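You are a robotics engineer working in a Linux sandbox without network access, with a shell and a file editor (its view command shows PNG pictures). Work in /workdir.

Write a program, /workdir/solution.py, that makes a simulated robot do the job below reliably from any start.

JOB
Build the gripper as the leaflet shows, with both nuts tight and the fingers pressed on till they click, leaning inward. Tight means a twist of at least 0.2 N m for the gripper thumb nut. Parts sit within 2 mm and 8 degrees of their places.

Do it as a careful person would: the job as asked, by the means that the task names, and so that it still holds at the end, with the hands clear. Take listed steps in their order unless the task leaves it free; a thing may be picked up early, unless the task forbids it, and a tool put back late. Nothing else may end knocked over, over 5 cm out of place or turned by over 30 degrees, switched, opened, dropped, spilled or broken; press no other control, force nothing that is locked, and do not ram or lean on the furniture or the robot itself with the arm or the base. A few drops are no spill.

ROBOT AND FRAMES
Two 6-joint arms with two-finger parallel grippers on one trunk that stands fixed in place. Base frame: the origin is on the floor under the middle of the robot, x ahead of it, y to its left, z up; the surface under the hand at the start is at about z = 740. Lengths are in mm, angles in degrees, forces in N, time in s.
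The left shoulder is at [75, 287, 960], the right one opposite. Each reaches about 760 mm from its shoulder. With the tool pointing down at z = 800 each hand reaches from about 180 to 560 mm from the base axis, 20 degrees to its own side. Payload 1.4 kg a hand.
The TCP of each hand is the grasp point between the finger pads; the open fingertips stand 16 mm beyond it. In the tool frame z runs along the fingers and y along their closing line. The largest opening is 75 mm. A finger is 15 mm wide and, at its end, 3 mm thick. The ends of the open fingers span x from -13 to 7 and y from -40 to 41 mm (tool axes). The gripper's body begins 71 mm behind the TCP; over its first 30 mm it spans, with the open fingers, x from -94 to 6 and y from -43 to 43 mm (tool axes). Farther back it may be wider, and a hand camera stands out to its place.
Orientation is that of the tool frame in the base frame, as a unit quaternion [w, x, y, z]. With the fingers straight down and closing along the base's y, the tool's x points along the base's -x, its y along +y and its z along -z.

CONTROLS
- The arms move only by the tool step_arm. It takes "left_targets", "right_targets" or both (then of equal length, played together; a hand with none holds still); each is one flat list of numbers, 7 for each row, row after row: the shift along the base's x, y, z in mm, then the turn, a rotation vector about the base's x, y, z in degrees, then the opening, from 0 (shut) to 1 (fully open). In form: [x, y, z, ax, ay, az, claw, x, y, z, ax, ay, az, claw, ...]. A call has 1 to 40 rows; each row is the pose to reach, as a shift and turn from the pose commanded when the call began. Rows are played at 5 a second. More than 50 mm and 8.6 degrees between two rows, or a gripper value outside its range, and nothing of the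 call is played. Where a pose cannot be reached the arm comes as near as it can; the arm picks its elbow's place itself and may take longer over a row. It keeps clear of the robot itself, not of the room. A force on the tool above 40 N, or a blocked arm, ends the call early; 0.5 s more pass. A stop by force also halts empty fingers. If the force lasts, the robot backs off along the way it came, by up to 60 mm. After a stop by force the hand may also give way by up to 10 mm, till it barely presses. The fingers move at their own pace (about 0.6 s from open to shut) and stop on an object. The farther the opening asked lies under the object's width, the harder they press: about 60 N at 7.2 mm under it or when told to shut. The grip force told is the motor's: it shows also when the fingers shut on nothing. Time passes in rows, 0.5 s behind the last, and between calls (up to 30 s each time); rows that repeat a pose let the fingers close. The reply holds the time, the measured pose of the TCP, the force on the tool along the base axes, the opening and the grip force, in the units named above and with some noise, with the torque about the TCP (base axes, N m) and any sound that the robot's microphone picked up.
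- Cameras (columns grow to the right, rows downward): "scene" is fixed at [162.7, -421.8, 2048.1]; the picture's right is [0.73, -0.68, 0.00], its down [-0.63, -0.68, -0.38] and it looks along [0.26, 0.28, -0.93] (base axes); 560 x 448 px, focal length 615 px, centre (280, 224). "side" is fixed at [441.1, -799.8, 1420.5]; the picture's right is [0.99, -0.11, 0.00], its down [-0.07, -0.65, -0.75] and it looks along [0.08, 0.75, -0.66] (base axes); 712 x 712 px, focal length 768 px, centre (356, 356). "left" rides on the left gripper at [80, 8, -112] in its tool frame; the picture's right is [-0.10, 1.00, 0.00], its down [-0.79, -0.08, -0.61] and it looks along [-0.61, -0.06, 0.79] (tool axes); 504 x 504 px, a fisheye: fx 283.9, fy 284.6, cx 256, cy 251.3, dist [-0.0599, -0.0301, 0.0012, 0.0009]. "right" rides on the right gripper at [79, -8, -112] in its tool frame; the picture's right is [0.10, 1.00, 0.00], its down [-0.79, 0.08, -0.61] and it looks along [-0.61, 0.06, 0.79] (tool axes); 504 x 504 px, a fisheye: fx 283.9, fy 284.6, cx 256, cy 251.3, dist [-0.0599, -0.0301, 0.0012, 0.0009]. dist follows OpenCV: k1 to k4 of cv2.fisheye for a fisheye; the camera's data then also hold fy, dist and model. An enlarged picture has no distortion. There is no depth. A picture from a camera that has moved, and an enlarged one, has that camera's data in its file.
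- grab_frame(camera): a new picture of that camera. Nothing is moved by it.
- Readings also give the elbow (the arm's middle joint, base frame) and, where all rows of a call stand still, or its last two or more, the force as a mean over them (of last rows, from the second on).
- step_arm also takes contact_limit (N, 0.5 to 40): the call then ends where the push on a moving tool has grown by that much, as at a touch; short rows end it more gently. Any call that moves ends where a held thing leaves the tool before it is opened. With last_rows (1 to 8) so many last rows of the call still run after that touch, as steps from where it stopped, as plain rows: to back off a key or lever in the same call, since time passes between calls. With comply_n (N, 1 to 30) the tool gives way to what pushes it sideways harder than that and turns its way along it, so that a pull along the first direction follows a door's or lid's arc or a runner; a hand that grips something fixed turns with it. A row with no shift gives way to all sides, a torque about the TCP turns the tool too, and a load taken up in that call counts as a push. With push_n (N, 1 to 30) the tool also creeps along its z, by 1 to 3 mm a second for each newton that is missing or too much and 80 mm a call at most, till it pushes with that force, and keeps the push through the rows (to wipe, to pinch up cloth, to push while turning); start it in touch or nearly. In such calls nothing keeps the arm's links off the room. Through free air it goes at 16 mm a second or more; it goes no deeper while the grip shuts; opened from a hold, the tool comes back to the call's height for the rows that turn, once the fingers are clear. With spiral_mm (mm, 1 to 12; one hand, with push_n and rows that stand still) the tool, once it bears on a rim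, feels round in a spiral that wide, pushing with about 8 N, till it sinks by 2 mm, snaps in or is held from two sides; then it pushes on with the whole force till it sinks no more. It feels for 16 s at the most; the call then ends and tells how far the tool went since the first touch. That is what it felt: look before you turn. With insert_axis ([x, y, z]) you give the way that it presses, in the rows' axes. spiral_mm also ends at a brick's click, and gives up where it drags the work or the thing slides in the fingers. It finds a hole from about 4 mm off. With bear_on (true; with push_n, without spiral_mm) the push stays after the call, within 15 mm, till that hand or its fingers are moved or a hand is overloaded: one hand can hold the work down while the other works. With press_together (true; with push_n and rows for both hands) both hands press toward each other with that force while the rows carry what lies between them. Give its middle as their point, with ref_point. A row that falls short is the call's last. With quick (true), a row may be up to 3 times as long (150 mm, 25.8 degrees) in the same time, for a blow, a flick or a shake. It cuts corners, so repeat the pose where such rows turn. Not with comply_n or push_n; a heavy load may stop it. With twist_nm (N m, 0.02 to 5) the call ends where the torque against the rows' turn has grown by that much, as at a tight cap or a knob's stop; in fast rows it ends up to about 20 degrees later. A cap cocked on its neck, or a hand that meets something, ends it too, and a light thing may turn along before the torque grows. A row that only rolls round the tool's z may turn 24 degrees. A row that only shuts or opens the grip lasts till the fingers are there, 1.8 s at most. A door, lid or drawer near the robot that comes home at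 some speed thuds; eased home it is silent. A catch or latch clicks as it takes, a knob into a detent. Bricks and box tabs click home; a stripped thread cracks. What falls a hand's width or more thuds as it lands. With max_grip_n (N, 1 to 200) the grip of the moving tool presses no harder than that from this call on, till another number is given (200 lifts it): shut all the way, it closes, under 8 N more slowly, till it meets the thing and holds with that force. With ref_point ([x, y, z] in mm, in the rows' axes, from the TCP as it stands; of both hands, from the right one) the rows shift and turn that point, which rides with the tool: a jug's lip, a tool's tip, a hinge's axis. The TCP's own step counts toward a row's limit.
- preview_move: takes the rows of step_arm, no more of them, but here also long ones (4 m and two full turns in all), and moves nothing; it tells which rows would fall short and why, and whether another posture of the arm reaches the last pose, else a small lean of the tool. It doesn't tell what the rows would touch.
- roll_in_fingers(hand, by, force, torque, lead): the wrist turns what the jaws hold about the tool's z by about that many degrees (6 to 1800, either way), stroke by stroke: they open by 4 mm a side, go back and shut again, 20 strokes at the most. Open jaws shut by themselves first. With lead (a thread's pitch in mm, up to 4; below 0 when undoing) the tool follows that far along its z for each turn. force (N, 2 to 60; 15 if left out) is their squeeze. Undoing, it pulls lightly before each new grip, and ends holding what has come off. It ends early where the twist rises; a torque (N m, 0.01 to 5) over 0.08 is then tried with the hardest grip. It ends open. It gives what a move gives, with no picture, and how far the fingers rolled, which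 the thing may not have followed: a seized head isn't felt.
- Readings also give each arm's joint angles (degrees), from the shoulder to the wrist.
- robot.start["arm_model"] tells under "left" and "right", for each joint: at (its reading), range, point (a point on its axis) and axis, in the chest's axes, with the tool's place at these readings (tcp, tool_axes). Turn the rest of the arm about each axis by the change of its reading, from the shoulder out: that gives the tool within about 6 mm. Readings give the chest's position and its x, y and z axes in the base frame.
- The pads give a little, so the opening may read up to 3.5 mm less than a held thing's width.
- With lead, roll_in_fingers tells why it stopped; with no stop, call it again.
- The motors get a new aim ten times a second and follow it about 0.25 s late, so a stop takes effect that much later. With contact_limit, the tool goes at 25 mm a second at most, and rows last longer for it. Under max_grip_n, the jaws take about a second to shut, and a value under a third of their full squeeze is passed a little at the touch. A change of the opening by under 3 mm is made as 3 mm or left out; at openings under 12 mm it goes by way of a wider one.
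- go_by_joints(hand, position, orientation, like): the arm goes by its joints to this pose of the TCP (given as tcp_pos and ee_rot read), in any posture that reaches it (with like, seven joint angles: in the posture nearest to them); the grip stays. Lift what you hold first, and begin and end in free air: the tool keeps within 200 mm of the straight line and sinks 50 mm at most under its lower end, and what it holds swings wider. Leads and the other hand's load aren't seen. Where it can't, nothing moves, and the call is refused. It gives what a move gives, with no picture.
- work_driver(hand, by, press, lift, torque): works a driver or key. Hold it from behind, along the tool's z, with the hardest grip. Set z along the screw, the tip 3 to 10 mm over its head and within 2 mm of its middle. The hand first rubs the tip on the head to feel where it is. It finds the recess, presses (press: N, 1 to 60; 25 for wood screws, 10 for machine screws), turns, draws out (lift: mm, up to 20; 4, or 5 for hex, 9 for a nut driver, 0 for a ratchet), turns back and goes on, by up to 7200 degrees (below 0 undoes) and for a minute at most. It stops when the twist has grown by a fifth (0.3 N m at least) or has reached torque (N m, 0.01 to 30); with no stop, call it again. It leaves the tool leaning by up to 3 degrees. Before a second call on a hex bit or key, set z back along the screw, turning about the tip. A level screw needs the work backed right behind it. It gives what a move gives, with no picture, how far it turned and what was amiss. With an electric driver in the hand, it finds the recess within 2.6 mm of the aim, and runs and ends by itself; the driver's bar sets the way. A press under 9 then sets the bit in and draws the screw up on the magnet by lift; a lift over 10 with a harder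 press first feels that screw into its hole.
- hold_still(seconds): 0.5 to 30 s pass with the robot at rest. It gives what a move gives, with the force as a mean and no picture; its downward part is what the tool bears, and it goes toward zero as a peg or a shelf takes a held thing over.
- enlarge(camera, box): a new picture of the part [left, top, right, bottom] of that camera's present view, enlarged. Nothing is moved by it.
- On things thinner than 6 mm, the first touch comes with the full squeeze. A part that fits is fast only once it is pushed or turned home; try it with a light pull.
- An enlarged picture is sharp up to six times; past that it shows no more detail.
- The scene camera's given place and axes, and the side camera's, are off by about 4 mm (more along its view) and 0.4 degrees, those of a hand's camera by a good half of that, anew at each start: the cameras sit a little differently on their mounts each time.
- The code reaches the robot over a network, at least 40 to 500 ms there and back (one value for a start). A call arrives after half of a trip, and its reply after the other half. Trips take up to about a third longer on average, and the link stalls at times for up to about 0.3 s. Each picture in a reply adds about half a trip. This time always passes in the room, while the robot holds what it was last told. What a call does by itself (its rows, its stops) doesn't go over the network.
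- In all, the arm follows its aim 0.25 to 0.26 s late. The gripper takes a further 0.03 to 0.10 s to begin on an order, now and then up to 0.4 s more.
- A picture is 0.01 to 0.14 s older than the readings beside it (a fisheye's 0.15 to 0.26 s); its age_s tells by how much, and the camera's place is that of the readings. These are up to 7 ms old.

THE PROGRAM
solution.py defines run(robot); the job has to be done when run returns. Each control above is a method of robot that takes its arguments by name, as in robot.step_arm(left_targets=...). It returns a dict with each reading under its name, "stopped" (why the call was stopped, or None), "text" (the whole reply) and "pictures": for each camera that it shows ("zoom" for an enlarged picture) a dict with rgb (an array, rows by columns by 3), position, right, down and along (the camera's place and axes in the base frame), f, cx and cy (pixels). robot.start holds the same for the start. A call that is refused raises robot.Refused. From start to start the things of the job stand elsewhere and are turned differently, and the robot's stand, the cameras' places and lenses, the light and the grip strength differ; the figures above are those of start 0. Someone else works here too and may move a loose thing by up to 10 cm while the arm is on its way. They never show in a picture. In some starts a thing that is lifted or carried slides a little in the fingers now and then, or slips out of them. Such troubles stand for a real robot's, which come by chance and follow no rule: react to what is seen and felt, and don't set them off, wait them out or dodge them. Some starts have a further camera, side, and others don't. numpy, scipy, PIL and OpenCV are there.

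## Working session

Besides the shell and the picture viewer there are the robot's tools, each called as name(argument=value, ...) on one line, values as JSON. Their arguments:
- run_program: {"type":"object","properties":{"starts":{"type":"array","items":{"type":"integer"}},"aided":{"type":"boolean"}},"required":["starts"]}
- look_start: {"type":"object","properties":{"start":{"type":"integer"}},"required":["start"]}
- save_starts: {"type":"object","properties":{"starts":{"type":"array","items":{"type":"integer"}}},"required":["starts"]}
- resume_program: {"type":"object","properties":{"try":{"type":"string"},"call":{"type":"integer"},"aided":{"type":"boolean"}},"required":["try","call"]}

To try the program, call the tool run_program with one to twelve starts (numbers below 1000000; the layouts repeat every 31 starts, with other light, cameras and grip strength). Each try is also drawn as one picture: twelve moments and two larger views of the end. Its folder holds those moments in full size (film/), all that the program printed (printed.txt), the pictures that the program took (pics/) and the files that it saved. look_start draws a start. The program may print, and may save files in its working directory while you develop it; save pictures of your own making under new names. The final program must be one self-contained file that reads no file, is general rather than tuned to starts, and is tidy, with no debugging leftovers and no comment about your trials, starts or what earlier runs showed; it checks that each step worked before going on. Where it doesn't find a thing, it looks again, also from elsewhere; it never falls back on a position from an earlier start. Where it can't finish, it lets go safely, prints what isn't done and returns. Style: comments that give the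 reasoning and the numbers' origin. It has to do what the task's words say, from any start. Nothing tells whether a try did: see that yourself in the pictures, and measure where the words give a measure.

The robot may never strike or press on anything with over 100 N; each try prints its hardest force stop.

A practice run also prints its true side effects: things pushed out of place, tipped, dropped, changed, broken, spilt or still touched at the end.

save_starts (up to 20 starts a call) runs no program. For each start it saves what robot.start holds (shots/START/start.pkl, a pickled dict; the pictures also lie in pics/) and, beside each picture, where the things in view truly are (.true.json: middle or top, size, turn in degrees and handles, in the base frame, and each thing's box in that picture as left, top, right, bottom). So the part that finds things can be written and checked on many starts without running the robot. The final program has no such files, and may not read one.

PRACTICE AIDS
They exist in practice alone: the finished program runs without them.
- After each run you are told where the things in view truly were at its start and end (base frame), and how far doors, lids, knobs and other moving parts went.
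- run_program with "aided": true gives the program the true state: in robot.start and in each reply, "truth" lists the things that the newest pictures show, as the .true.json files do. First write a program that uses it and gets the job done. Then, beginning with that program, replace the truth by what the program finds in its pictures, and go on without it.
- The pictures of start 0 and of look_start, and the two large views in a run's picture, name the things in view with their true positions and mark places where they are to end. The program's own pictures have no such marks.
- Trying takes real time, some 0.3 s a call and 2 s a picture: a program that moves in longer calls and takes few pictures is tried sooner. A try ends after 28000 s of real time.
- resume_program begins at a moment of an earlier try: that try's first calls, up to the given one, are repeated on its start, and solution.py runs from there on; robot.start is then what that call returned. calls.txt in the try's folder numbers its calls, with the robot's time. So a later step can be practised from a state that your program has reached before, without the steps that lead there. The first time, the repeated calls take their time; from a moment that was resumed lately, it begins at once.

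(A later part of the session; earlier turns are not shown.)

```bash
cd /workdir && cat src/k_skill.py src/l_job.py; cat truth.py t4.py lg.sh lv.sh ov.sh
```

```text
from j_plan import *
# ---------------------------------------------------------------------------------------------
# Skills: look, pick up, put down, fit in
# ---------------------------------------------------------------------------------------------
def in_axes(place, matrix):
    """A 6 x 6 matrix that is given in the axes of that pose, in the room's axes."""
    axes = carried(pose(turn=place[:3, :3]))
    return axes @ matrix @ axes.T


def corners_of(thing, grow=0.0):
    shape = thing.shape
    return apply(thing.pose, shape.middle + (shape.half + grow) * list(product((-1, 1), repeat=3)))


def doubt_between(scene, arm, thing):
    """One sigma in mm of where the thing is, as the hand's camera sees it."""
    rates = scene.relation(arm.camera, thing)[1][:3]
    return float(np.sqrt(np.linalg.eigvalsh(rates @ scene.belief.cov @ rates.T)[-1]))


def park(scene, arm):
    """Out to its own side, clear of the other arm's work and of the scene camera's view."""
    place = pose((240, 480 * arm.side, 980), rot(Z * 45 * arm.side) @ rot(Y * 180))
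    if norm(gap(arm.pose, place)[:3]) > 60:
        travel(scene, arm, place)


def make_way(scene, arm):
    park(scene, scene.arms[scene.arms[0] is arm])


def spot(scene, arm, thing, stray=None):
    """Measures a thing that lies loose or is built in."""
    margin = min(3 * doubt_between(scene, arm, thing), 40) + (6 if stray is None else 16)
    picture = scene.zoom(arm, corners_of(thing, margin))
    if not scene.measure(arm.camera, [picture], thing, scene.children(thing), stray):
        raise NotSeen(f"the {thing.name} isn't where it was")
    return picture


def check_grip(scene, arm, thing, picture=None):
    """Measures how the thing lies in the jaws. It can only have slid along the pads."""
    slide = thing.in_own_axes(in_axes(arm.pose, doubts(3, 0.05, 3, 0.3, 6, 0.3)), arm.pose[:3, 3])
    picture = picture or scene.zoom(arm, corners_of(thing, 8))
    if not scene.measure(arm.camera, [picture], thing, stray=slide):
        raise NotSeen(f"the {thing.name} isn't seen in the jaws")


def fetch(scene, thing, transfer):
    arm = transfer.arm
    make_way(scene, arm)

    def tool():
        return thing.pose @ transfer.alike @ transfer.grasp

    opening = best_opening(tool(), transfer.width, scene.obstacles(thing))[0]
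    out = way_out(tool())
    beside = corners_of(thing)[:, 2].max() - lowest(tool(), opening)[0]
    travel(scene, arm, within_reach(arm, shifted(tool(), out * (beside + 22))), opening)
    spot(scene, arm, thing, thing.sliding(6, 8))
    margin = (opening - transfer.width) / 2
    arm.approach(shifted(tool(), out * (beside + 5)), margin / 4, out)
    spot(scene, arm, thing)
    if beside > 12:
        arm.approach(shifted(tool(), out * 6), margin / 4, out)
        spot(scene, arm, thing)
    arm.approach(shifted(tool(), out * 3), 0.7, out)
    if arm.lower(tool(), 9, way=out):
        let_go(scene, arm, opening, beside + 15)
        thing.blur(thing.sliding(4, 10))
        raise Trouble(f"the jaws didn't get down beside the {thing.name}")
    arm.shut(thing.kind.force)
    if not -4.5 < arm.width - transfer.width < 2:
        width = arm.width
        let_go(scene, arm, opening, beside + 15)
        thing.blur(thing.sliding(4, 10))
        raise Trouble(f"the jaws shut to {width:.1f} mm on the {thing.name}")
    # The pads square the thing up and centre it; of a lean they may take out any share.
    held = thing.pose @ transfer.alike
    tool_now = arm.pose
    pinch, axis = apply(held, transfer.pinch), held[:3, :3] @ transfer.axis
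    axis = axis * np.sign(axis @ tool_now[:3, 1])
    squaring = np.degrees(np.cross(axis, tool_now[:3, 1])) @ tool_now[:3, :3]
    lean = abs(squaring[0])
    held = turned(held, tool_now[:3, :3] @ (squaring * [0.5, 0, 1]), pinch)
    held = shifted(held, tool_now[:3, 1] * ((tool_now[:3, 3] - pinch) @ tool_now[:3, 1]))
    to_thing = carried(pose(pinch - held[:3, 3], tool_now[:3, :3]))
    thing.hand_over(arm, held, to_thing @ np.diag([1, 0, 1, 0.3, 1, 0]) @ np.linalg.inv(to_thing),
                    to_thing @ doubts(0.25, 0.15, 0.25, 0.4 + lean / 2, 1.0, 0.4) @ to_thing.T)
    arm.held_width, arm.load = arm.width, thing.kind.mass
    rise(arm, 30)
    check_grip(scene, arm, thing)


def rise(arm, by):
    start = arm.pose
    out = way_out(start)
    # A rising tool is drawn some 3 mm toward the shoulder, so the first steps are steered.
    for height in (4, 9, 16, 26):
        if height < by:
            arm.glide(shifted(start, out * height))
    arm.glide(within_reach(arm, shifted(start, out * by)))


def let_go(scene, arm, opening, height):
    arm.open(opening)
    rise(arm, height)


def release(scene, arm, thing, parent, place, kept, doubt):
    """Lets go of the thing, which comes to rest at that place, and rises clear of it."""
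    opening = best_opening(arm.pose, arm.held_width + 1, scene.obstacles(thing))[0]
    beside = corners_of(thing)[:, 2].max() - lowest(arm.pose, opening)[0]
    thing.hand_over(parent, place, kept, doubt)
    let_go(scene, arm, opening, beside + 20)


def resting(thing, place, floor):
    """The pose in which a thing that is let go at this place comes to lie."""
    kind = thing.kind
    ups = np.vstack([(rest @ kind.alike)[:, 2, :3] for rest in kind.rests])
    up = place[:3, :3] @ ups[(ups @ place[2, :3]).argmax()]
    corners = apply(place, thing.shape.corners)
    foot = corners[corners[:, 2] < corners[:, 2].min() + 0.5].mean(0)
    place = turned(place, unit(np.cross(up, Z)) * angle_between(up, Z), foot)
    return shifted(place, Z * (floor - apply(place, thing.shape.corners)[:, 2].min()))


def set_down(scene, arm, thing, place):
    """On the mat."""
    def tool():
        held = place @ inv(thing.local)
        under = min(apply(place, thing.shape.corners)[:, 2].min(), lowest(held, arm.width + 8)[0] - 1)
        return shifted(held, Z * (MAT_Z - under))

    travel(scene, arm, shifted(tool(), Z * 25), pace=0.8)
    check_grip(scene, arm, thing)
    arm.approach(shifted(tool(), Z * 6), 1.5)
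    arm.ease(arm.lower(shifted(tool(), 1.5 * Z), 9, play=1) or arm.lower(shifted(tool(), -6 * Z), 3.5, play=1))
    lies = resting(thing, thing.pose, MAT_Z)
    release(scene, arm, thing, None, lies, np.diag([1, 1, 0, 0, 0, 1]), doubts(1, 1, 0.05, 0.05, 0.05, 2))
    spot(scene, arm, thing, thing.sliding(5, 10))


def sight(scene, arm, thing, mate, mouth):
    """Measures the held thing and its mate in one picture. mouth is where they meet first."""
    body = mate.parent or mate
    points = np.vstack([corners_of(thing, 4), mouth + 26 * np.array(list(product((-1, 1), repeat=3)))])
    picture = scene.zoom(arm, points)
    check_grip(scene, arm, thing, picture)
    found = scene.measure(arm.camera, [picture], body, scene.children(body), body.sliding(2, 2),
                          loose=0.1 * (mate is not body))
    if mate is not body:
        found = scene.measure(arm.camera, [picture], mate) or found
    return found


def survey_body(scene, arm, body):
    """Measures all that is built so far."""
    picture = scene.zoom(arm, corners_of(body, 10))
    if not scene.measure(arm.camera, [picture], body, scene.children(body), body.sliding(5, 5), loose=0.05):
        raise NotSeen("the body isn't where it was")


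def line_up(scene, arm, thing, mate, seat, entry):
    """Brings the held thing just over its mate. seat() is its pose in the room when it is built in;
    it meets the mate entry mm above that."""
    def tool(height):
        return shifted(seat() @ inv(thing.local), Z * height)

    # From beside the seat the held thing hides little, and two lines of sight give the height.
    aside = unit(tool(0)[:3, 1] * [1, 1, 0])
    aside = min((aside, -aside), key=lambda way: arm.strain(shifted(tool(entry + 30), 55 * way)))
    body = mate.parent or mate
    top = max(corners_of(t)[:, 2].max() for t in (body, *scene.children(body)))
    over = max(top - seat()[2, 3], entry) + 18
    travel(scene, arm, within_reach(arm, shifted(tool(over), 55 * aside)), pace=0.8)
    survey_body(scene, arm, body)
    check_grip(scene, arm, thing)
    arm.glide(tool(over))
    for height, within in ((entry + 14, 1.5), (entry + 4, 0.6)):
        arm.approach(tool(height), within)
        sight(scene, arm, thing, mate, seat()[:3, 3] + Z * entry)
    arm.approach(tool(entry + 2), 0.35)


def height_after_touch(scene, arm, thing, mate, seat):
    """Looks how far the held thing is over its seat. A touch may have shifted it and the body."""
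    body = mate.parent or mate
    thing.blur(thing.in_own_axes(in_axes(arm.pose, doubts(0.4, 0.05, 0.8, 0.3, 1.5, 0.3)), arm.pose[:3, 3]))
    body.blur(body.sliding(0.3, 0.3))
    sight(scene, arm, thing, mate, thing.pose[:3, 3])
    note("touched", thing.name, gap(seat(), thing.pose))
    return thing.pose[2, 3] - seat()[2, 3]


def slip_in(scene, arm, thing, mate, seat, entry, enough):
    """Lowers the lined-up thing with a light push till it is less than enough mm over its seat.
    Where it catches, the hand feels round in wider and wider circles. The push stays."""
    def tool(height):
        return shifted(seat() @ inv(thing.local), Z * height)

    for radius in (1.5, 2.5, 3.5, 4.5, 5.5, 0):
        pressed = arm.lower(tool(entry - 3.5), 6)
        if not pressed:
            # From here on the mate guides it.
            inside = shifted(arm.pose, Z * (seat()[2, 3] - thing.pose[2, 3]))
            pressed = (arm.lower(shifted(inside, 2 * Z), 10, 3.5, 0.5)
                       or arm.lower(shifted(inside, -4 * Z), 5, play=0.5))
        if height_after_touch(scene, arm, thing, mate, seat) < enough:
            return True
        if radius:
            arm.circle(radius, 2.0)
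            arm.ease(pressed, keep=2)
    return False


def fit_in(scene, arm, thing, mate, seat, entry, enough):
    """Tells the lead of the joints' aim at which the hand bears on nothing."""
    for _ in range(3):
        line_up(scene, arm, thing, mate, seat, entry)
        free = arm.aim - arm.q
        if slip_in(scene, arm, thing, mate, seat, entry, enough):
            return free
        arm.relax(free)
        rise(arm, entry + 20 + seat()[2, 3] - thing.pose[2, 3])
    raise Trouble(f"the {thing.name} doesn't go in")


def leave_built(scene, arm, thing, body, seat):
    release(scene, arm, thing, body, seat(), np.zeros((6, 6)), doubts(0.3, 0.3, 0.2, 0.3, 0.3, 0.5))
    survey_body(scene, arm, body)
    spot(scene, arm, thing, doubts(0.5, 0.5, 4, 2, 2, 2))
    note("BUILT", thing.name, gap(seat(), thing.pose))


def press_home(scene, arm, thing, seat, most):
    """Pushes harder and harder, up to most N, keeping the tool upright. Tells if it clicked."""
    start = arm.pose
    for _ in range(30):
        arm.nudge(4, arm.miss(start)[1])
        note("press", arm.force[2], gap(seat(), thing.pose), arm.width)
        if "click" in arm.reply["text"]:
            note("TEXT", arm.reply["text"][-300:], list(arm.reply))
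            return True
        if arm.force[2] > most:
            break
    return False


def note(*words):
    pass
from k_skill import *
# ---------------------------------------------------------------------------------------------
# The job
# ---------------------------------------------------------------------------------------------
BENCH = (320.0, 0.0)      # here both hands reach all of the gripper with their tools upright


def orient(scene, arm):
    """At first the hand may be 30 mm from where it is read. A wide view of all things ties it to them."""
    tray = max(scene.trays, key=lambda tray: arm.side * tray.pose[1, 3])
    make_way(scene, arm)
    for x, z in ((400, 960), (470, 890)):
        turn = rot(Z * 20 * arm.side * (z < 900)) @ rot(Y * 170)
        travel(scene, arm, within_reach(arm, pose((x, 0.8 * tray.pose[1, 3], z), turn)), MOST_OPENING)
        if not scene.measure(arm.camera, [arm.shoot()], tray, scene.things, loose=1.0, least=0.2):
            raise NotSeen("the trays aren't seen from the hand")


def bring(scene, thing, goals, rise):
    """Gets the thing into a hand that can take it to one of the goals; tells the arm and the goal."""
    for _ in range(5):
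        transfer = plan(scene, thing, goals, rise)
        if transfer is None:
            raise Trouble(f"neither hand can take the {thing.name}")
        note("PLAN", thing.name, transfer.arm.hand, "cost", transfer.cost, "width", transfer.width, "goal", transfer.goal, "tilt", tilt_of(thing.pose @ transfer.alike @ transfer.grasp), tilt_of(transfer.place @ transfer.grasp))
        fetch(scene, thing, transfer)
        if transfer.goal is not None:
            return transfer.arm, transfer.goal
        set_down(scene, transfer.arm, thing, transfer.place)
    raise Trouble(f"the {thing.name} doesn't come to lie as planned")


def move_body(scene, body):
    goals = [level(*BENCH, MAT_Z, yaw) for yaw in (90, -90)]
    arm, goal = bring(scene, body, goals, 10)
    set_down(scene, arm, body, goals[goal])


def take(scene, name, seat, entry):
    """Gets a loose part of that name into a hand. Tells the arm, the part and the alike of its seat."""
    thing = [thing for thing in scene.things if thing.name == name and thing.parent is None][0]
    alikes = [alike for alike in thing.kind.alike if alike[2, 2] > 0]
    arm, goal = bring(scene, thing, [seat() @ alike for alike in alikes], entry)
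    mark(scene, "held " + name)
    return arm, thing, alikes[goal]


def build_in(scene, name, mate, place, entry, force=0.0):
    arm, thing, alike = take(scene, name, place, entry)

    def seat():
        return place() @ alike

    free = fit_in(scene, arm, thing, mate, seat, entry, entry - 4 if force else 4.5)
    if force:
        press_home(scene, arm, thing, seat, force)
        height_after_touch(scene, arm, thing, mate, seat)
    arm.relax(free)
    leave_built(scene, arm, thing, mate.parent or mate, seat)
    return thing


HARDEST_GRIP = 200
THREAD, PITCH = 7.4, 1.25      # a nut rests this far over its seat till its thread takes


def nut_grip(seat, yaw, height):
    """The upright tool with its jaws' ends that far over a nut's seat."""
    return level(*seat[:3, 3], yaw) @ pose((PAD_X, 0, height + JAW_END), rot(Y * 180))


def stroke_range(arm, seat):
    """The yaws at the two ends of the longest clockwise stroke that the arm can make there."""
    yaws = np.arange(0, -720, -5.0)
    fine = arm.strain(np.array([nut_grip(seat, yaw, 15) for yaw in yaws])) < 2
    runs = np.split(np.arange(len(yaws)), np.flatnonzero(np.diff(fine)) + 1)
    longest = max(runs, key=lambda run: len(run) * fine[run[0]])
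    return yaws[longest[0]], yaws[longest[-1]]


def turn_nut(arm, seat, by, pace=1.0, **options):
    """Clockwise about the stud. Tells how far the tool turned, and if the twist stopped it."""
    start, count = arm.pose, int(np.ceil(by / (0.9 * ROW_DEGREES * pace)))
    stopped = False
    try:
        arm.follow([shifted(turned(start, -Z * angle, seat[:3, 3]), -Z * PITCH * angle / 360)
                    for angle in np.linspace(0, by, count + 1)[1:]], pace=pace, **options)
    except Stopped:
        stopped = True
    return wrap(yaw_of(start) - yaw_of(arm.pose) - 130) + 130, stopped


def regrip_nut(scene, arm, nut, seat, first):
    """Opens, swings back to the yaw first, and shuts on the nut again. Tells the nut's height."""
    def height():
        return nut.pose[2, 3] - seat()[2, 3]

    body = nut.parent
    arm.open(40)
    arm.glide(shifted(arm.pose, Z * 12))
    back = (first + 30 - (yaw_of(arm.pose) - 180)) % 360 - 30
    yaws = np.linspace(first - back, first, int(abs(back) / (1.8 * ROW_DEGREES)) + 2)[1:]
    arm.follow([nut_grip(seat(), yaw, height() + 16) for yaw in yaws], pace=2)
    nut.blur(doubts(0.01, 0.01, 0.5, 0.01, 0.01, 0.01))
    body.blur(body.sliding(1, 1))
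    picture = scene.zoom(arm, corners_of(nut, 25))
    rest = [thing for thing in scene.children(body) if thing is not nut]
    if not (scene.measure(arm.camera, [picture], body, rest, body.sliding(3, 3), loose=0.1)
            and scene.measure(arm.camera, [picture], nut)):
        raise NotSeen("the nut isn't seen on its stud")
    arm.approach(nut_grip(seat(), first, height() + 5), 1.5)
    arm.shut(HARDEST_GRIP)
    note("NUT", gap(seat(), nut.pose)[:3], "body", body.pose[:2, 3], yaw_of(body.pose), arm.reply[arm.hand + "_gripper_force"])
    return height()


def tighten(arm, seat):
    """Turns in short steps. Tells if the twist got well over the 0.2 N m that are asked for."""
    twists = []
    for _ in range(10):
        went = turn_nut(arm, seat, 3)[0]
        twists.append(arm.twist)
        note("more", went, arm.twist, arm.force)
    return sorted(twists)[-2] > 0.3


def screw_on(scene, body, side):
    def seat():
        return body.pose @ level(side * STUD_X, 0, 74.6)

    arm, nut, _ = take(scene, "nut", seat, 14)
    first, last = stroke_range(arm, seat())
    alike = min(nut.kind.alike, key=lambda alike: norm(gap(seat() @ alike @ inv(nut.local),
                                                           nut_grip(seat(), first - 8, 0))[3:]))
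    free = fit_in(scene, arm, nut, body, lambda: shifted(seat() @ alike, Z * THREAD), 13.7 - THREAD, 2.5)
    total, is_snug = turn_nut(arm, seat(), first - last - 16)
    arm.relax(free)
    nut.hand_over(body, shifted(seat(), Z * (THREAD - 0.5)), np.zeros((6, 6)), doubts(0.1, 0.1, 1, 0.3, 0.3, 0.01))
    for _ in range(40):
        mark(scene, "stroke")
        height = regrip_nut(scene, arm, nut, seat, first)
        if is_snug and height < 2.5:
            free = arm.aim - arm.q
            is_tight = tighten(arm, seat())
            arm.relax(free)
            if is_tight:
                let_go(scene, arm, 40, 35)
                survey_body(scene, arm, body)
                note("NUT END", "body", body.pose[:2, 3], yaw_of(body.pose))
                return nut
            is_snug = False
        else:
            went, is_snug = turn_nut(arm, seat(), first - last, 2, twist_nm=0.25)
            total += went
            is_snug |= total > 360 * (THREAD / PITCH + 1)
            note("stroke", is_snug, went, total, arm.twist, arm.force, gap(seat(), arm.pose)[:3])
    raise Trouble("the nut doesn't get tight")


def assemble(scene):
    body = [thing for thing in scene.things if thing.name == "body"][0]
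    move_body(scene, body)
    servo = build_in(scene, "servo", body, lambda: body.pose @ level(-10, 0, 16), 24)
    for side in (1, -1):
        build_in(scene, "spacer", body, lambda: body.pose @ level(side * STUD_X, 0, 40), 48.3)
    frame = build_in(scene, "frame", body, lambda: body.pose @ level(0, 0, 52), 36.3)
    pinion = build_in(scene, "pinion", servo, lambda: pose(apply(servo.pose, (10, 0, 42)), frame.pose[:3, :3]), 10.5)
    sliders = [build_in(scene, "slider", frame, lambda: slider_seat(body, frame, pinion, side), 10.5) for side in (1, -1)]
    build_in(scene, "cover", body, lambda: body.pose @ level(0, 0, 68.6), 20.2)
    mark(scene, "covered")
    for side in (1, -1):
        screw_on(scene, body, side)
    mark(scene, "nuts")
    fingers = [build_in(scene, "finger", slider, lambda: slider.pose @ level(0, 0, 18), 12.8, 30) for slider in sliders]
    for finger in fingers:
        build_in(scene, "tip", finger, lambda: finger.pose @ level(-8, 0, 36), 21, 20)


def slider_seat(body, frame, pinion, side):
    """Along the frame's pocket, where its teeth fall between the pinion's."""
    guide = frame.pose @ level(0, 0, 6, 180 * (frame.pose[:3, 0] @ body.pose[:3, 0] * side < 0))
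    gear = inv(guide) @ pinion.pose
    return guide @ level(26 + gear[0, 3] - 12 * np.radians(wrap(yaw_of(gear), 22.5)), 0, 0)


def mark(scene, label):
    pass
import sys; sys.path.insert(0,'/workdir/src')
from a_geom import *
import json,glob
NAMES={'gripper body':'body','guide frame':'frame','slotted cover':'cover','servo motor':'servo','gripper thumb nut':'nut','rubber fingertip':'tip','brass spacer':'spacer','brass pinion':'pinion','toothed slider':'slider','gripper finger':'finger'}
MID={'slider':(-22,7,15.4),'finger':(-2.5,0,28.5)}
def all_truth(s):
    out={}
    for f in glob.glob('/workdir/shots/%d/pics/*.true.json'%(s%31)):
        for t in json.load(open(f))['things']: out[t['name'],tuple(t['centre'])]=t
    return list(out.values())
def true_pose(t):
    n=NAMES[t['name']]; R=rot(Z*t['yaw'])@(rot(X*90) if t['tilt']>45 else np.eye(3))
    p=pose(np.array(t['centre'])-R@MID.get(n,(0,0,0)),R)
    p[2,3]=t['foot_top_z'][0]+(10 if t['tilt']>45 else 0)
    return n,p
def fill(sc,truth,mm=1,deg=1):
    for t in truth:
        if t['name'] in NAMES: sc.add(*true_pose(t),mm,deg)
        elif 'tray' in t['name'] and not sc.trays:
            x,y=t['centre'][:2]; sc.add('tray',level(x,y,740,t['yaw']),mm,deg)
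            sc.add('tray',level(550,y+(490 if 'finger' in t['name'] else -490),740,-90),10,2)
import sys; sys.path.insert(0,'src')
from j_plan import *
import pickle,json,time
from truth import *
np.set_printoptions(precision=0,suppress=True,linewidth=170)
class R: pass
SL=[('servo',[level(-10,0,16)],24),('spacer',[level(66,0,40)],48),('spacer',[level(-66,0,40)],48),('frame',[level(0,0,52)],37),('pinion',[level(0,0,58)],11),('slider',[level(26,0,58)],11),('slider',[level(-26,0,58,180)],11),('cover',[level(0,0,68.6)],20),('nut',[level(66,0,74.6)],14),('nut',[level(-66,0,74.6)],14),('finger',[level(26,0,76)],13),('finger',[level(-26,0,76,180)],13),('tip',[level(18,0,112)],21),('tip',[level(-18,0,112)],21)]
for s in map(int,sys.argv[1:]):
    r=R(); r.start=pickle.load(open('shots/%d/start.pkl'%s,'rb')); sc=Scene(r)
    fill(sc,all_truth(s)); body=[t for t in sc.things if t.name=='body'][0]; out=[]; t0=time.time()
    def do(th,goals,rise):
        txt=th.name[:4]+':'
        for k in range(4):
            m=plan(sc,th,goals,rise)
            if m is None: txt+='NONE'; th.lay(goals[0],1,1); break
            tl=th.pose@m.alike@m.grasp
            txt+='%s%.0f(w%.0f t%.0f>%.0f)'%(m.arm.hand[0],m.cost,m.width,tilt_of(tl),tilt_of(m.place@m.grasp))
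            p=m.place
            if m.goal is None:
                rest=max(th.kind.rests,key=lambda r:((r@th.kind.alike)[:,2,:3]@p[2,:3]).max()); ups=(rest@th.kind.alike)[:,2,:3]; up=ups[(ups@p[2,:3]).argmax()]
                fix=Rotation.align_vectors([Z],[p[:3,:3]@up])[0].as_matrix(); p=pose(p[:3,3],fix@p[:3,:3]); p[2,3]+=740-apply(p,th.shape.corners)[:,2].min()
            th.lay(p,1,1)
            if m.goal is not None: break
        out.append(txt)
    do(body,[level(345,0,740,y) for y in(0,90,180,270)],10); out.append('yaw %.0f'%yaw_of(body.pose))
    for name,goals,rise in SL:
        th=[t for t in sc.things if t.name==name and t.parent is None][0]
        do(th,[body.pose@g@a for g in goals for a in th.kind.alike if a[2,2]>0],rise); th.put(body,inv(body.pose)@th.pose,np.eye(6))
    print(s,'%.0fs'%(time.time()-t0),' '.join(out))
#!/bin/bash
# usage: lg.sh run [from_call to_call] ; without moves
grep -v '^[0-9]* t[0-9]* r[0-9]*      [lr] at' runs/$1/log.txt | awk -v a=${2:-0} -v b=${3:-999999} '($1>=a && $1<=b) || $1 !~ /^[0-9]+$/' | sed 's/ cpu [0-9.]*//; s/  */ /g'
#!/bin/bash
awk -v a=${2:-0} -v b=${3:-999999} '($1>=a && $1<=b)' runs/$1/log.txt | sed 's/ cpu [0-9.]*//; s/  */ /g; s/ T \[.*//; s/\(\.[0-9]\)[0-9]/\1/g; s/ t[0-9]* r[0-9]*//'
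#!/bin/bash
# usage: ov.sh run cols scale n1 n2 ...
r=$1; c=$2; s=$3; shift 3; f=""; for n in "$@"; do f="$f runs/$r/ov/$(printf %04d $n).jpg"; done
python - $c $s $f <<'P'
import sys,cv2; sys.path.insert(0,'/workdir')
from mont import montage
ims=[cv2.resize(cv2.imread(f),(600,600),interpolation=cv2.INTER_AREA) for f in sys.argv[3:]]
montage(ims,int(sys.argv[1]),'/workdir/pics/m.png',float(sys.argv[2]))
P
```

View /workdir/pics/leaflet.png

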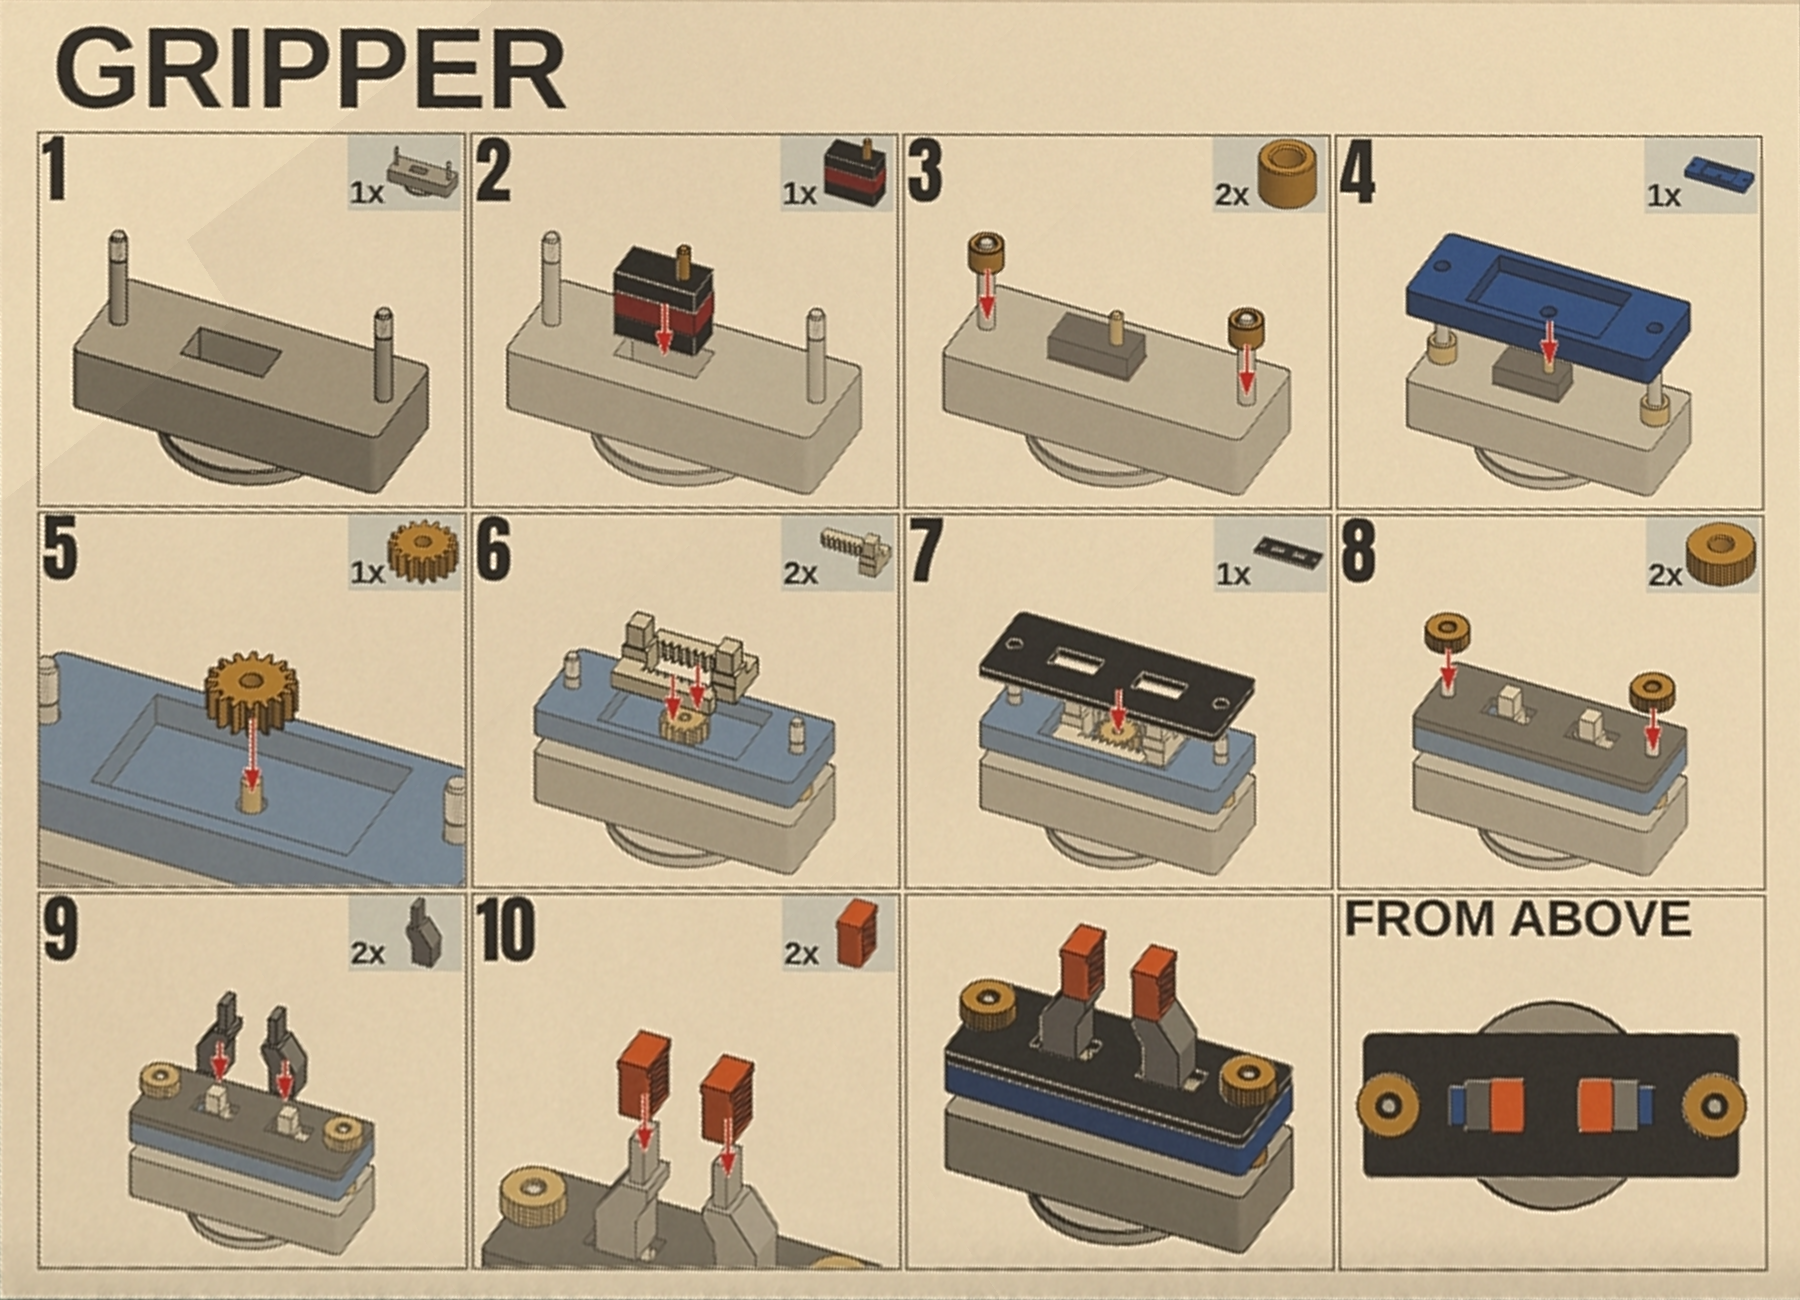

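```bash
cd /workdir && sed -i 's/\[level(345,0,740,y) for y in(0,90,180,270)\]/[level(320,0,740,y) for y in(90,270)]/' t4.py && export OMP_NUM_THREADS=1 OPENBLAS_NUM_THREADS=1 && (python t4.py $(seq 0 15) > o1.txt 2>&1 & python t4.py $(seq 16 30) > o2.txt 2>&1; wait); cat o1.txt o2.txt | cut -c1-420
```

```text
0 9s body:r0(w58 t0>0) yaw 90 serv:l6(w20 t10>10) spac:l2(w16 t0>0) spac:l2(w16 t0>0) fram:l10(w7 t7>7) pini:l0(w26 t0>0) slid:l0(w12 t0>0) slid:l0(w12 t0>0) cove:r26(w22 t7>7)r1(w58 t0>0) nut:r0(w25 t0>0) nut:r0(w25 t0>0) fing:r0(w20 t0>0) fing:r23(w6 t30>60)r0(w20 t0>0) tip:r0(w21 t0>0) tip:r1(w13 t0>0)
1 6s body:r0(w58 t0>0) yaw 90 serv:l6(w20 t10>10) spac:l2(w16 t0>0) spac:l2(w16 t0>0) fram:l9(w7 t7>7) pini:l0(w26 t0>0) slid:l0(w12 t0>0) slid:l0(w12 t0>0) cove:r26(w22 t7>7)r1(w58 t0>0) nut:r0(w25 t0>0) nut:r0(w25 t0>0) fing:r20(w6 t40>50)r0(w20 t0>0) fing:r20(w6 t30>60)r0(w20 t0>0) tip:r2(w13 t0>0) tip:r0(w21 t0>0)
2 7s body:r1(w58 t0>0) yaw 90 serv:l2(w20 t0>0) spac:l2(w16 t0>0) spac:l2(w16 t0>0) fram:l7(w7 t7>7) pini:l0(w26 t0>0) slid:l0(w12 t0>0) slid:l0(w12 t0>0) cove:r26(w22 t7>7)r1(w58 t0>0) nut:r0(w25 t0>0) nut:r0(w25 t0>0) fing:r20(w6 t30>60)l0(w20 t0>0) fing:r36(w6 t0>0)r20(w6 t30>60)r0(w20 t0>0) tip:r0(w21 t0>0) tip:r0(w21 t0>0)
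3 6s body:r0(w58 t0>0) yaw 90 serv:l6(w20 t10>10) spac:l2(w16 t0>0) spac:l2(w16 t0>0) fram:l10(w7 t7>7) pini:l2(w26 t0>0) slid:l1(w12 t0>0) slid:l3(w12 t10>10) cove:r28(w22 t7>7)r1(w58 t0>0) nut:r0(w25 t0>0) nut:r0(w25 t0>0) fing:r34(w6 t30>50)r0(w20 t0>0) fing:r23(w6 t40>50)r0(w20 t0>0) tip:r0(w21 t0>0) tip:r0(w21 t0>0)
4 6s body:r8(w58 t30>30) yaw 90 serv:l2(w20 t0>0) spac:l2(w16 t0>0) spac:l2(w16 t0>0) fram:l7(w7 t7>7) pini:l0(w26 t0>0) slid:l0(w12 t0>0) slid:l0(w12 t0>0) cove:r26(w22 t7>7)r1(w58 t0>0) nut:r0(w25 t0>0) nut:r0(w25 t0>0) fing:r36(w18 t10>10)r20(w6 t30>60)l0(w20 t0>0) fing:r0(w20 t0>0) tip:r2(w21 t0>0) tip:r2(w21 t0>0)
5 6s body:r8(w58 t30>30) yaw -90 serv:l3(w20 t0>0) spac:l2(w16 t0>0) spac:l2(w16 t0>0) fram:l7(w7 t4>4) pini:l0(w26 t0>0) slid:l0(w12 t0>0) slid:l0(w12 t0>0) cove:r28(w22 t10>10)r1(w58 t0>0) nut:r0(w25 t0>0) nut:r0(w25 t0>0) fing:r38(w18 t20>20)r20(w6 t30>60)r0(w20 t0>0) fing:r0(w20 t0>0) tip:r2(w13 t0>0) tip:r0(w21 t0>0)
6 7s body:r3(w58 t10>10) yaw -90 serv:l14(w20 t20>20) spac:l2(w16 t0>0) spac:l2(w16 t0>0) fram:l9(w7 t7>7) pini:l0(w26 t0>0) slid:l0(w12 t0>0) slid:l0(w11 t0>0) cove:r26(w22 t7>7)r1(w58 t0>0) nut:r0(w25 t0>0) nut:r0(w25 t0>0) fing:r35(w6 t10>10)r20(w6 t30>60)r0(w20 t0>0) fing:r0(w20 t0>0) tip:r0(w21 t0>0) tip:r0(w21 t0>0)
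7 7s body:l1(w58 t0>0) yaw -90 serv:l2(w20 t0>0) spac:l2(w16 t0>0) spac:l2(w16 t0>0) fram:l7(w7 t4>4) pini:l0(w26 t0>0) slid:l0(w12 t0>0) slid:l0(w11 t0>0) cove:r26(w22 t7>7)r1(w58 t0>0) nut:r0(w25 t0>0) nut:r0(w25 t0>0) fing:r20(w6 t30>60)r0(w20 t0>0) fing:r26(w6 t40>50)r0(w20 t0>0) tip:r0(w21 t0>0) tip:r23(w13 t50>50)l0(w21 t0>0)
8 6s body:l2(w58 t0>0) yaw -90 serv:l9(w20 t10>10) spac:l2(w16 t0>0) spac:l2(w16 t0>0) fram:l7(w7 t4>4) pini:l0(w26 t0>0) slid:l0(w12 t0>0) slid:l0(w12 t0>0) cove:r26(w22 t7>7)r1(w58 t0>0) nut:r0(w25 t0>0) nut:r0(w25 t0>0) fing:r34(w6 t0>0)r20(w6 t30>60)r0(w20 t0>0) fing:r0(w20 t0>0) tip:r3(w21 t10>10) tip:r1(w13 t0>0)
9 6s body:r8(w58 t30>30) yaw 90 serv:l2(w20 t0>0) spac:l2(w16 t0>0) spac:l2(w16 t0>0) fram:l7(w7 t4>4) pini:l0(w26 t0>0) slid:l0(w12 t0>0) slid:l0(w12 t0>0) cove:r26(w22 t7>7)r1(w58 t0>0) nut:r0(w25 t0>0) nut:r0(w25 t0>0) fing:r2(w20 t0>0) fing:r35(w6 t0>0)r20(w6 t30>60)r0(w20 t0>0) tip:r0(w21 t0>0) tip:r0(w21 t0>0)
10 5s body:l5(w58 t20>20) yaw -90 serv:l3(w20 t0>0) spac:l2(w16 t0>0) spac:l2(w16 t0>0) fram:l7(w7 t4>4) pini:l0(w26 t0>0) slid:l0(w12 t0>0) slid:l0(w12 t0>0) cove:r26(w22 t7>7)r1(w58 t0>0) nut:r0(w25 t0>0) nut:r0(w25 t0>0) fing:r2(w20 t0>0) fing:r0(w20 t0>0) tip:r1(w13 t0>0) tip:r2(w21 t0>0)
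11 5s body:r1(w58 t0>0) yaw 90 serv:l2(w20 t0>0) spac:l2(w16 t0>0) spac:l2(w16 t0>0) fram:l7(w7 t4>4) pini:l0(w26 t0>0) slid:l0(w12 t0>0) slid:l0(w12 t0>0) cove:r26(w22 t7>7)r1(w58 t0>0) nut:r0(w25 t0>0) nut:r0(w25 t0>0) fing:r20(w6 t40>50)r0(w20 t0>0) fing:r0(w20 t0>0) tip:r3(w21 t10>10) tip:r8(w13 t20>20)
12 7s body:r3(w58 t10>10) yaw 90 serv:l11(w20 t10>10) spac:l2(w16 t0>0) spac:l2(w16 t0>0) fram:l7(w7 t7>7) pini:l0(w26 t0>0) slid:l0(w12 t0>0) slid:l0(w12 t0>0) cove:r28(w22 t7>7)r1(w58 t0>0) nut:r0(w25 t0>0) nut:r0(w25 t0>0) fing:r35(w18 t0>0)r20(w6 t30>60)l0(w20 t0>0) fing:r35(w6 t0>0)r20(w6 t30>60)r0(w20 t0>0) tip:r1(w13 t0>0) tip:r0(w21 t0>0)
13 5s body:r5(w58 t20>20) yaw -90 serv:l8(w20 t10>10) spac:l2(w16 t0>0) spac:l2(w16 t0>0) fram:l7(w7 t7>7) pini:l0(w26 t0>0) slid:l0(w12 t0>0) slid:l2(w12 t0>0) cove:r26(w22 t7>7)r1(w58 t0>0) nut:r0(w25 t0>0) nut:r0(w25 t0>0) fing:r26(w6 t40>50)r0(w20 t0>0) fing:r0(w20 t0>0) tip:r0(w21 t0>0) tip:r2(w13 t0>0)
14 7s body:r8(w58 t30>30) yaw -90 serv:l3(w20 t0>0) spac:l2(w16 t0>0) spac:l2(w16 t0>0) fram:l7(w7 t4>4) pini:l0(w26 t0>0) slid:l0(w12 t0>0) slid:l0(w12 t0>0) cove:r26(w22 t7>7)r1(w58 t0>0) nut:r0(w25 t0>0) nut:r0(w25 t0>0) fing:r36(w18 t10>10)r20(w6 t30>60)r0(w20 t0>0) fing:r33(w6 t0>0)r20(w6 t30>60)l0(w20 t0>0) tip:r2(w21 t0>0) tip:r0(w21 t0>0)
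15 7s body:l8(w58 t30>30) yaw 90 serv:l2(w20 t0>0) spac:l2(w16 t0>0) spac:l2(w16 t0>0) fram:l7(w7 t4>4) pini:l0(w26 t0>0) slid:l0(w12 t0>0) slid:l0(w12 t0>0) cove:r26(w22 t7>7)r1(w58 t0>0) nut:r0(w25 t0>0) nut:r0(w25 t0>0) fing:r20(w6 t40>50)r0(w20 t0>0) fing:r29(w6 t20>60)r0(w20 t0>0) tip:r2(w21 t0>0) tip:r22(w21 t40>40)r0(w21 t0>0)
16 9s body:r5(w58 t20>20) yaw 90 serv:l2(w20 t0>0) spac:l2(w16 t0>0) spac:l2(w16 t0>0) fram:l7(w7 t7>7) pini:l0(w26 t0>0) slid:l0(w12 t0>0) slid:l0(w12 t0>0) cove:r26(w22 t7>7)r1(w58 t0>0) nut:r0(w25 t0>0) nut:r0(w25 t0>0) fing:r0(w20 t0>0) fing:r22(w6 t40>50)r0(w20 t0>0) tip:r0(w21 t0>0) tip:r0(w21 t0>0)
17 7s body:r0(w58 t0>0) yaw 90 serv:l2(w20 t0>0) spac:l2(w16 t0>0) spac:l2(w16 t0>0) fram:l7(w7 t4>4) pini:l0(w26 t0>0) slid:l0(w12 t0>0) slid:l0(w12 t0>0) cove:r26(w22 t7>7)r1(w58 t0>0) nut:r0(w25 t0>0) nut:r0(w25 t0>0) fing:r35(w6 t10>10)r20(w6 t30>60)l0(w20 t0>0) fing:r20(w6 t40>50)r0(w20 t0>0) tip:r2(w21 t0>0) tip:r0(w21 t0>0)
18 7s body:l5(w58 t11>11) yaw 90 serv:l2(w20 t0>0) spac:l2(w16 t0>0) spac:l2(w16 t0>0) fram:l7(w7 t4>4) pini:l0(w26 t0>0) slid:l0(w12 t0>0) slid:l0(w12 t0>0) cove:r26(w22 t7>7)r1(w58 t0>0) nut:r0(w25 t0>0) nut:r0(w25 t0>0) fing:r36(w18 t10>10)r20(w6 t30>60)l0(w20 t0>0) fing:r23(w6 t40>50)r0(w20 t0>0) tip:r0(w21 t0>0) tip:r0(w21 t0>0)
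19 7s body:l5(w58 t11>11) yaw 90 serv:l2(w20 t0>0) spac:l2(w16 t0>0) spac:l2(w16 t0>0) fram:l7(w7 t4>4) pini:l0(w26 t0>0) slid:l0(w12 t0>0) slid:l0(w12 t0>0) cove:r27(w22 t12>12)l1(w58 t0>0) nut:r24(w25 t30>30)l0(w25 t0>0) nut:r0(w25 t0>0) fing:r6(w20 t0>0) fing:r36(w18 t0>0)r20(w6 t30>60)r0(w20 t0>0) tip:r1(w13 t0>0) tip:r5(w21 t20>20)
20 7s body:l8(w58 t30>30) yaw -90 serv:l6(w20 t10>10) spac:l2(w16 t0>0) spac:l2(w16 t0>0) fram:l7(w7 t4>4) pini:l0(w26 t0>0) slid:l0(w12 t0>0) slid:l0(w11 t0>0) cove:r26(w22 t7>7)r1(w58 t0>0) nut:r0(w25 t0>0) nut:r0(w25 t0>0) fing:r20(w6 t40>50)r0(w20 t0>0) fing:r35(w18 t0>0)r20(w6 t30>60)l0(w20 t0>0) tip:r0(w21 t0>0) tip:r0(w21 t0>0)
21 6s body:l8(w58 t30>30) yaw -90 serv:l2(w20 t0>0) spac:l2(w16 t0>0) spac:l2(w16 t0>0) fram:l7(w7 t4>4) pini:l0(w26 t0>0) slid:l0(w12 t0>0) slid:l0(w12 t0>0) cove:r26(w22 t7>7)r1(w58 t0>0) nut:r0(w25 t0>0) nut:r0(w25 t0>0) fing:r2(w20 t0>0) fing:r35(w6 t10>10)r20(w6 t30>60)l0(w20 t0>0) tip:r3(w21 t10>10) tip:r0(w21 t0>0)
22 6s body:r5(w58 t20>20) yaw 90 serv:l14(w20 t20>20) spac:l2(w16 t0>0) spac:l2(w16 t0>0) fram:l7(w7 t7>7) pini:l0(w26 t0>0) slid:l0(w12 t0>0) slid:l0(w12 t0>0) cove:r26(w22 t7>7)r1(w58 t0>0) nut:r0(w25 t0>0) nut:r1(w25 t0>0) fing:r22(w6 t40>50)r0(w20 t0>0) fing:r20(w6 t30>60)r0(w20 t0>0) tip:r0(w21 t0>0) tip:r2(w21 t0>0)
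23 7s body:l8(w58 t30>30) yaw -90 serv:l5(w40 t0>0) spac:l2(w16 t0>0) spac:l2(w16 t0>0) fram:l7(w7 t4>4) pini:l0(w26 t0>0) slid:l0(w12 t0>0) slid:l0(w12 t0>0) cove:r27(w22 t7>7)r1(w58 t0>0) nut:r0(w25 t0>0) nut:r0(w25 t0>0) fing:r39(w18 t20>20)l20(w6 t30>60)l0(w20 t0>0) fing:r33(w6 t0>0)r20(w6 t30>60)l0(w20 t0>0) tip:r0(w21 t0>0) tip:r0(w21 t0>0)
24 6s body:r5(w58 t20>20) yaw -90 serv:l3(w20 t0>0) spac:l2(w16 t0>0) spac:l2(w16 t0>0) fram:l7(w7 t4>4) pini:l0(w26 t0>0) slid:l0(w12 t0>0) slid:l0(w12 t0>0) cove:r26(w22 t7>7)r1(w58 t0>0) nut:r0(w25 t0>0) nut:r0(w25 t0>0) fing:r39(w18 t10>10)r20(w6 t30>60)r0(w20 t0>0) fing:r0(w20 t0>0) tip:r2(w13 t0>0) tip:r0(w21 t0>0)
25 6s body:r0(w58 t0>0) yaw 90 serv:l6(w20 t10>10) spac:l2(w16 t0>0) spac:l2(w16 t0>0) fram:l9(w7 t7>7) pini:l0(w26 t0>0) slid:l0(w12 t0>0) slid:l0(w12 t0>0) cove:r26(w22 t7>7)r1(w58 t0>0) nut:r0(w25 t0>0) nut:r0(w25 t0>0) fing:r20(w6 t40>50)r0(w20 t0>0) fing:r0(w20 t0>0) tip:r2(w21 t0>0) tip:r0(w21 t0>0)
26 7s body:r5(w58 t20>20) yaw -90 serv:l8(w20 t10>10) spac:l2(w16 t0>0) spac:l2(w16 t0>0) fram:l9(w7 t7>7) pini:l0(w26 t0>0) slid:l0(w12 t0>0) slid:l6(w12 t10>10) cove:r26(w22 t7>7)r1(w58 t0>0) nut:r0(w25 t0>0) nut:r0(w25 t0>0) fing:r36(w18 t10>10)r20(w6 t30>60)r0(w20 t0>0) fing:r24(w6 t30>60)l0(w20 t0>0) tip:r0(w21 t0>0) tip:r0(w21 t0>0)
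27 5s body:r10(w58 t30>30) yaw 90 serv:l2(w20 t0>0) spac:l2(w16 t0>0) spac:l2(w16 t0>0) fram:l7(w7 t4>4) pini:l0(w26 t0>0) slid:l0(w12 t0>0) slid:l0(w12 t0>0) cove:r26(w22 t7>7)r1(w58 t0>0) nut:r0(w25 t0>0) nut:r0(w25 t0>0) fing:r0(w20 t0>0) fing:l30(w6 t40>50)l0(w20 t0>0) tip:r1(w13 t0>0) tip:r2(w13 t0>0)
28 5s body:r5(w58 t20>20) yaw -90 serv:l8(w20 t10>10) spac:l2(w16 t0>0) spac:l2(w16 t0>0) fram:l7(w7 t7>7) pini:l0(w26 t0>0) slid:l0(w12 t0>0) slid:l2(w12 t0>0) cove:r26(w22 t7>7)r1(w58 t0>0) nut:r0(w25 t0>0) nut:r0(w25 t0>0) fing:r20(w6 t40>50)r0(w20 t0>0) fing:r0(w20 t0>0) tip:r6(w21 t20>20) tip:r0(w21 t0>0)
29 7s body:r3(w58 t10>10) yaw 90 serv:l4(w20 t0>0) spac:l2(w16 t0>0) spac:l2(w16 t0>0) fram:l9(w7 t7>7) pini:l0(w26 t0>0) slid:l0(w12 t0>0) slid:l0(w12 t0>0) cove:r26(w22 t7>7)r1(w58 t0>0) nut:r0(w25 t0>0) nut:r0(w25 t0>0) fing:r36(w18 t10>10)r20(w6 t30>60)l0(w20 t0>0) fing:r23(w6 t40>50)r0(w20 t0>0) tip:r1(w13 t0>0) tip:r2(w21 t0>0)
30 7s body:l5(w58 t20>20) yaw -90 serv:l2(w20 t0>0) spac:l2(w16 t0>0) spac:l2(w16 t0>0) fram:l7(w7 t4>4) pini:l0(w26 t0>0) slid:l0(w12 t0>0) slid:l0(w11 t0>0) cove:r28(w22 t10>10)r1(w58 t0>0) nut:r0(w25 t0>0) nut:r0(w25 t0>0) fing:r36(w18 t10>10)r20(w6 t30>60)r0(w20 t0>0) fing:r20(w6 t40>50)r0(w20 t0>0) tip:r2(w13 t0>0) tip:r17(w21 t30>30)l0(w21 t0>0)
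```

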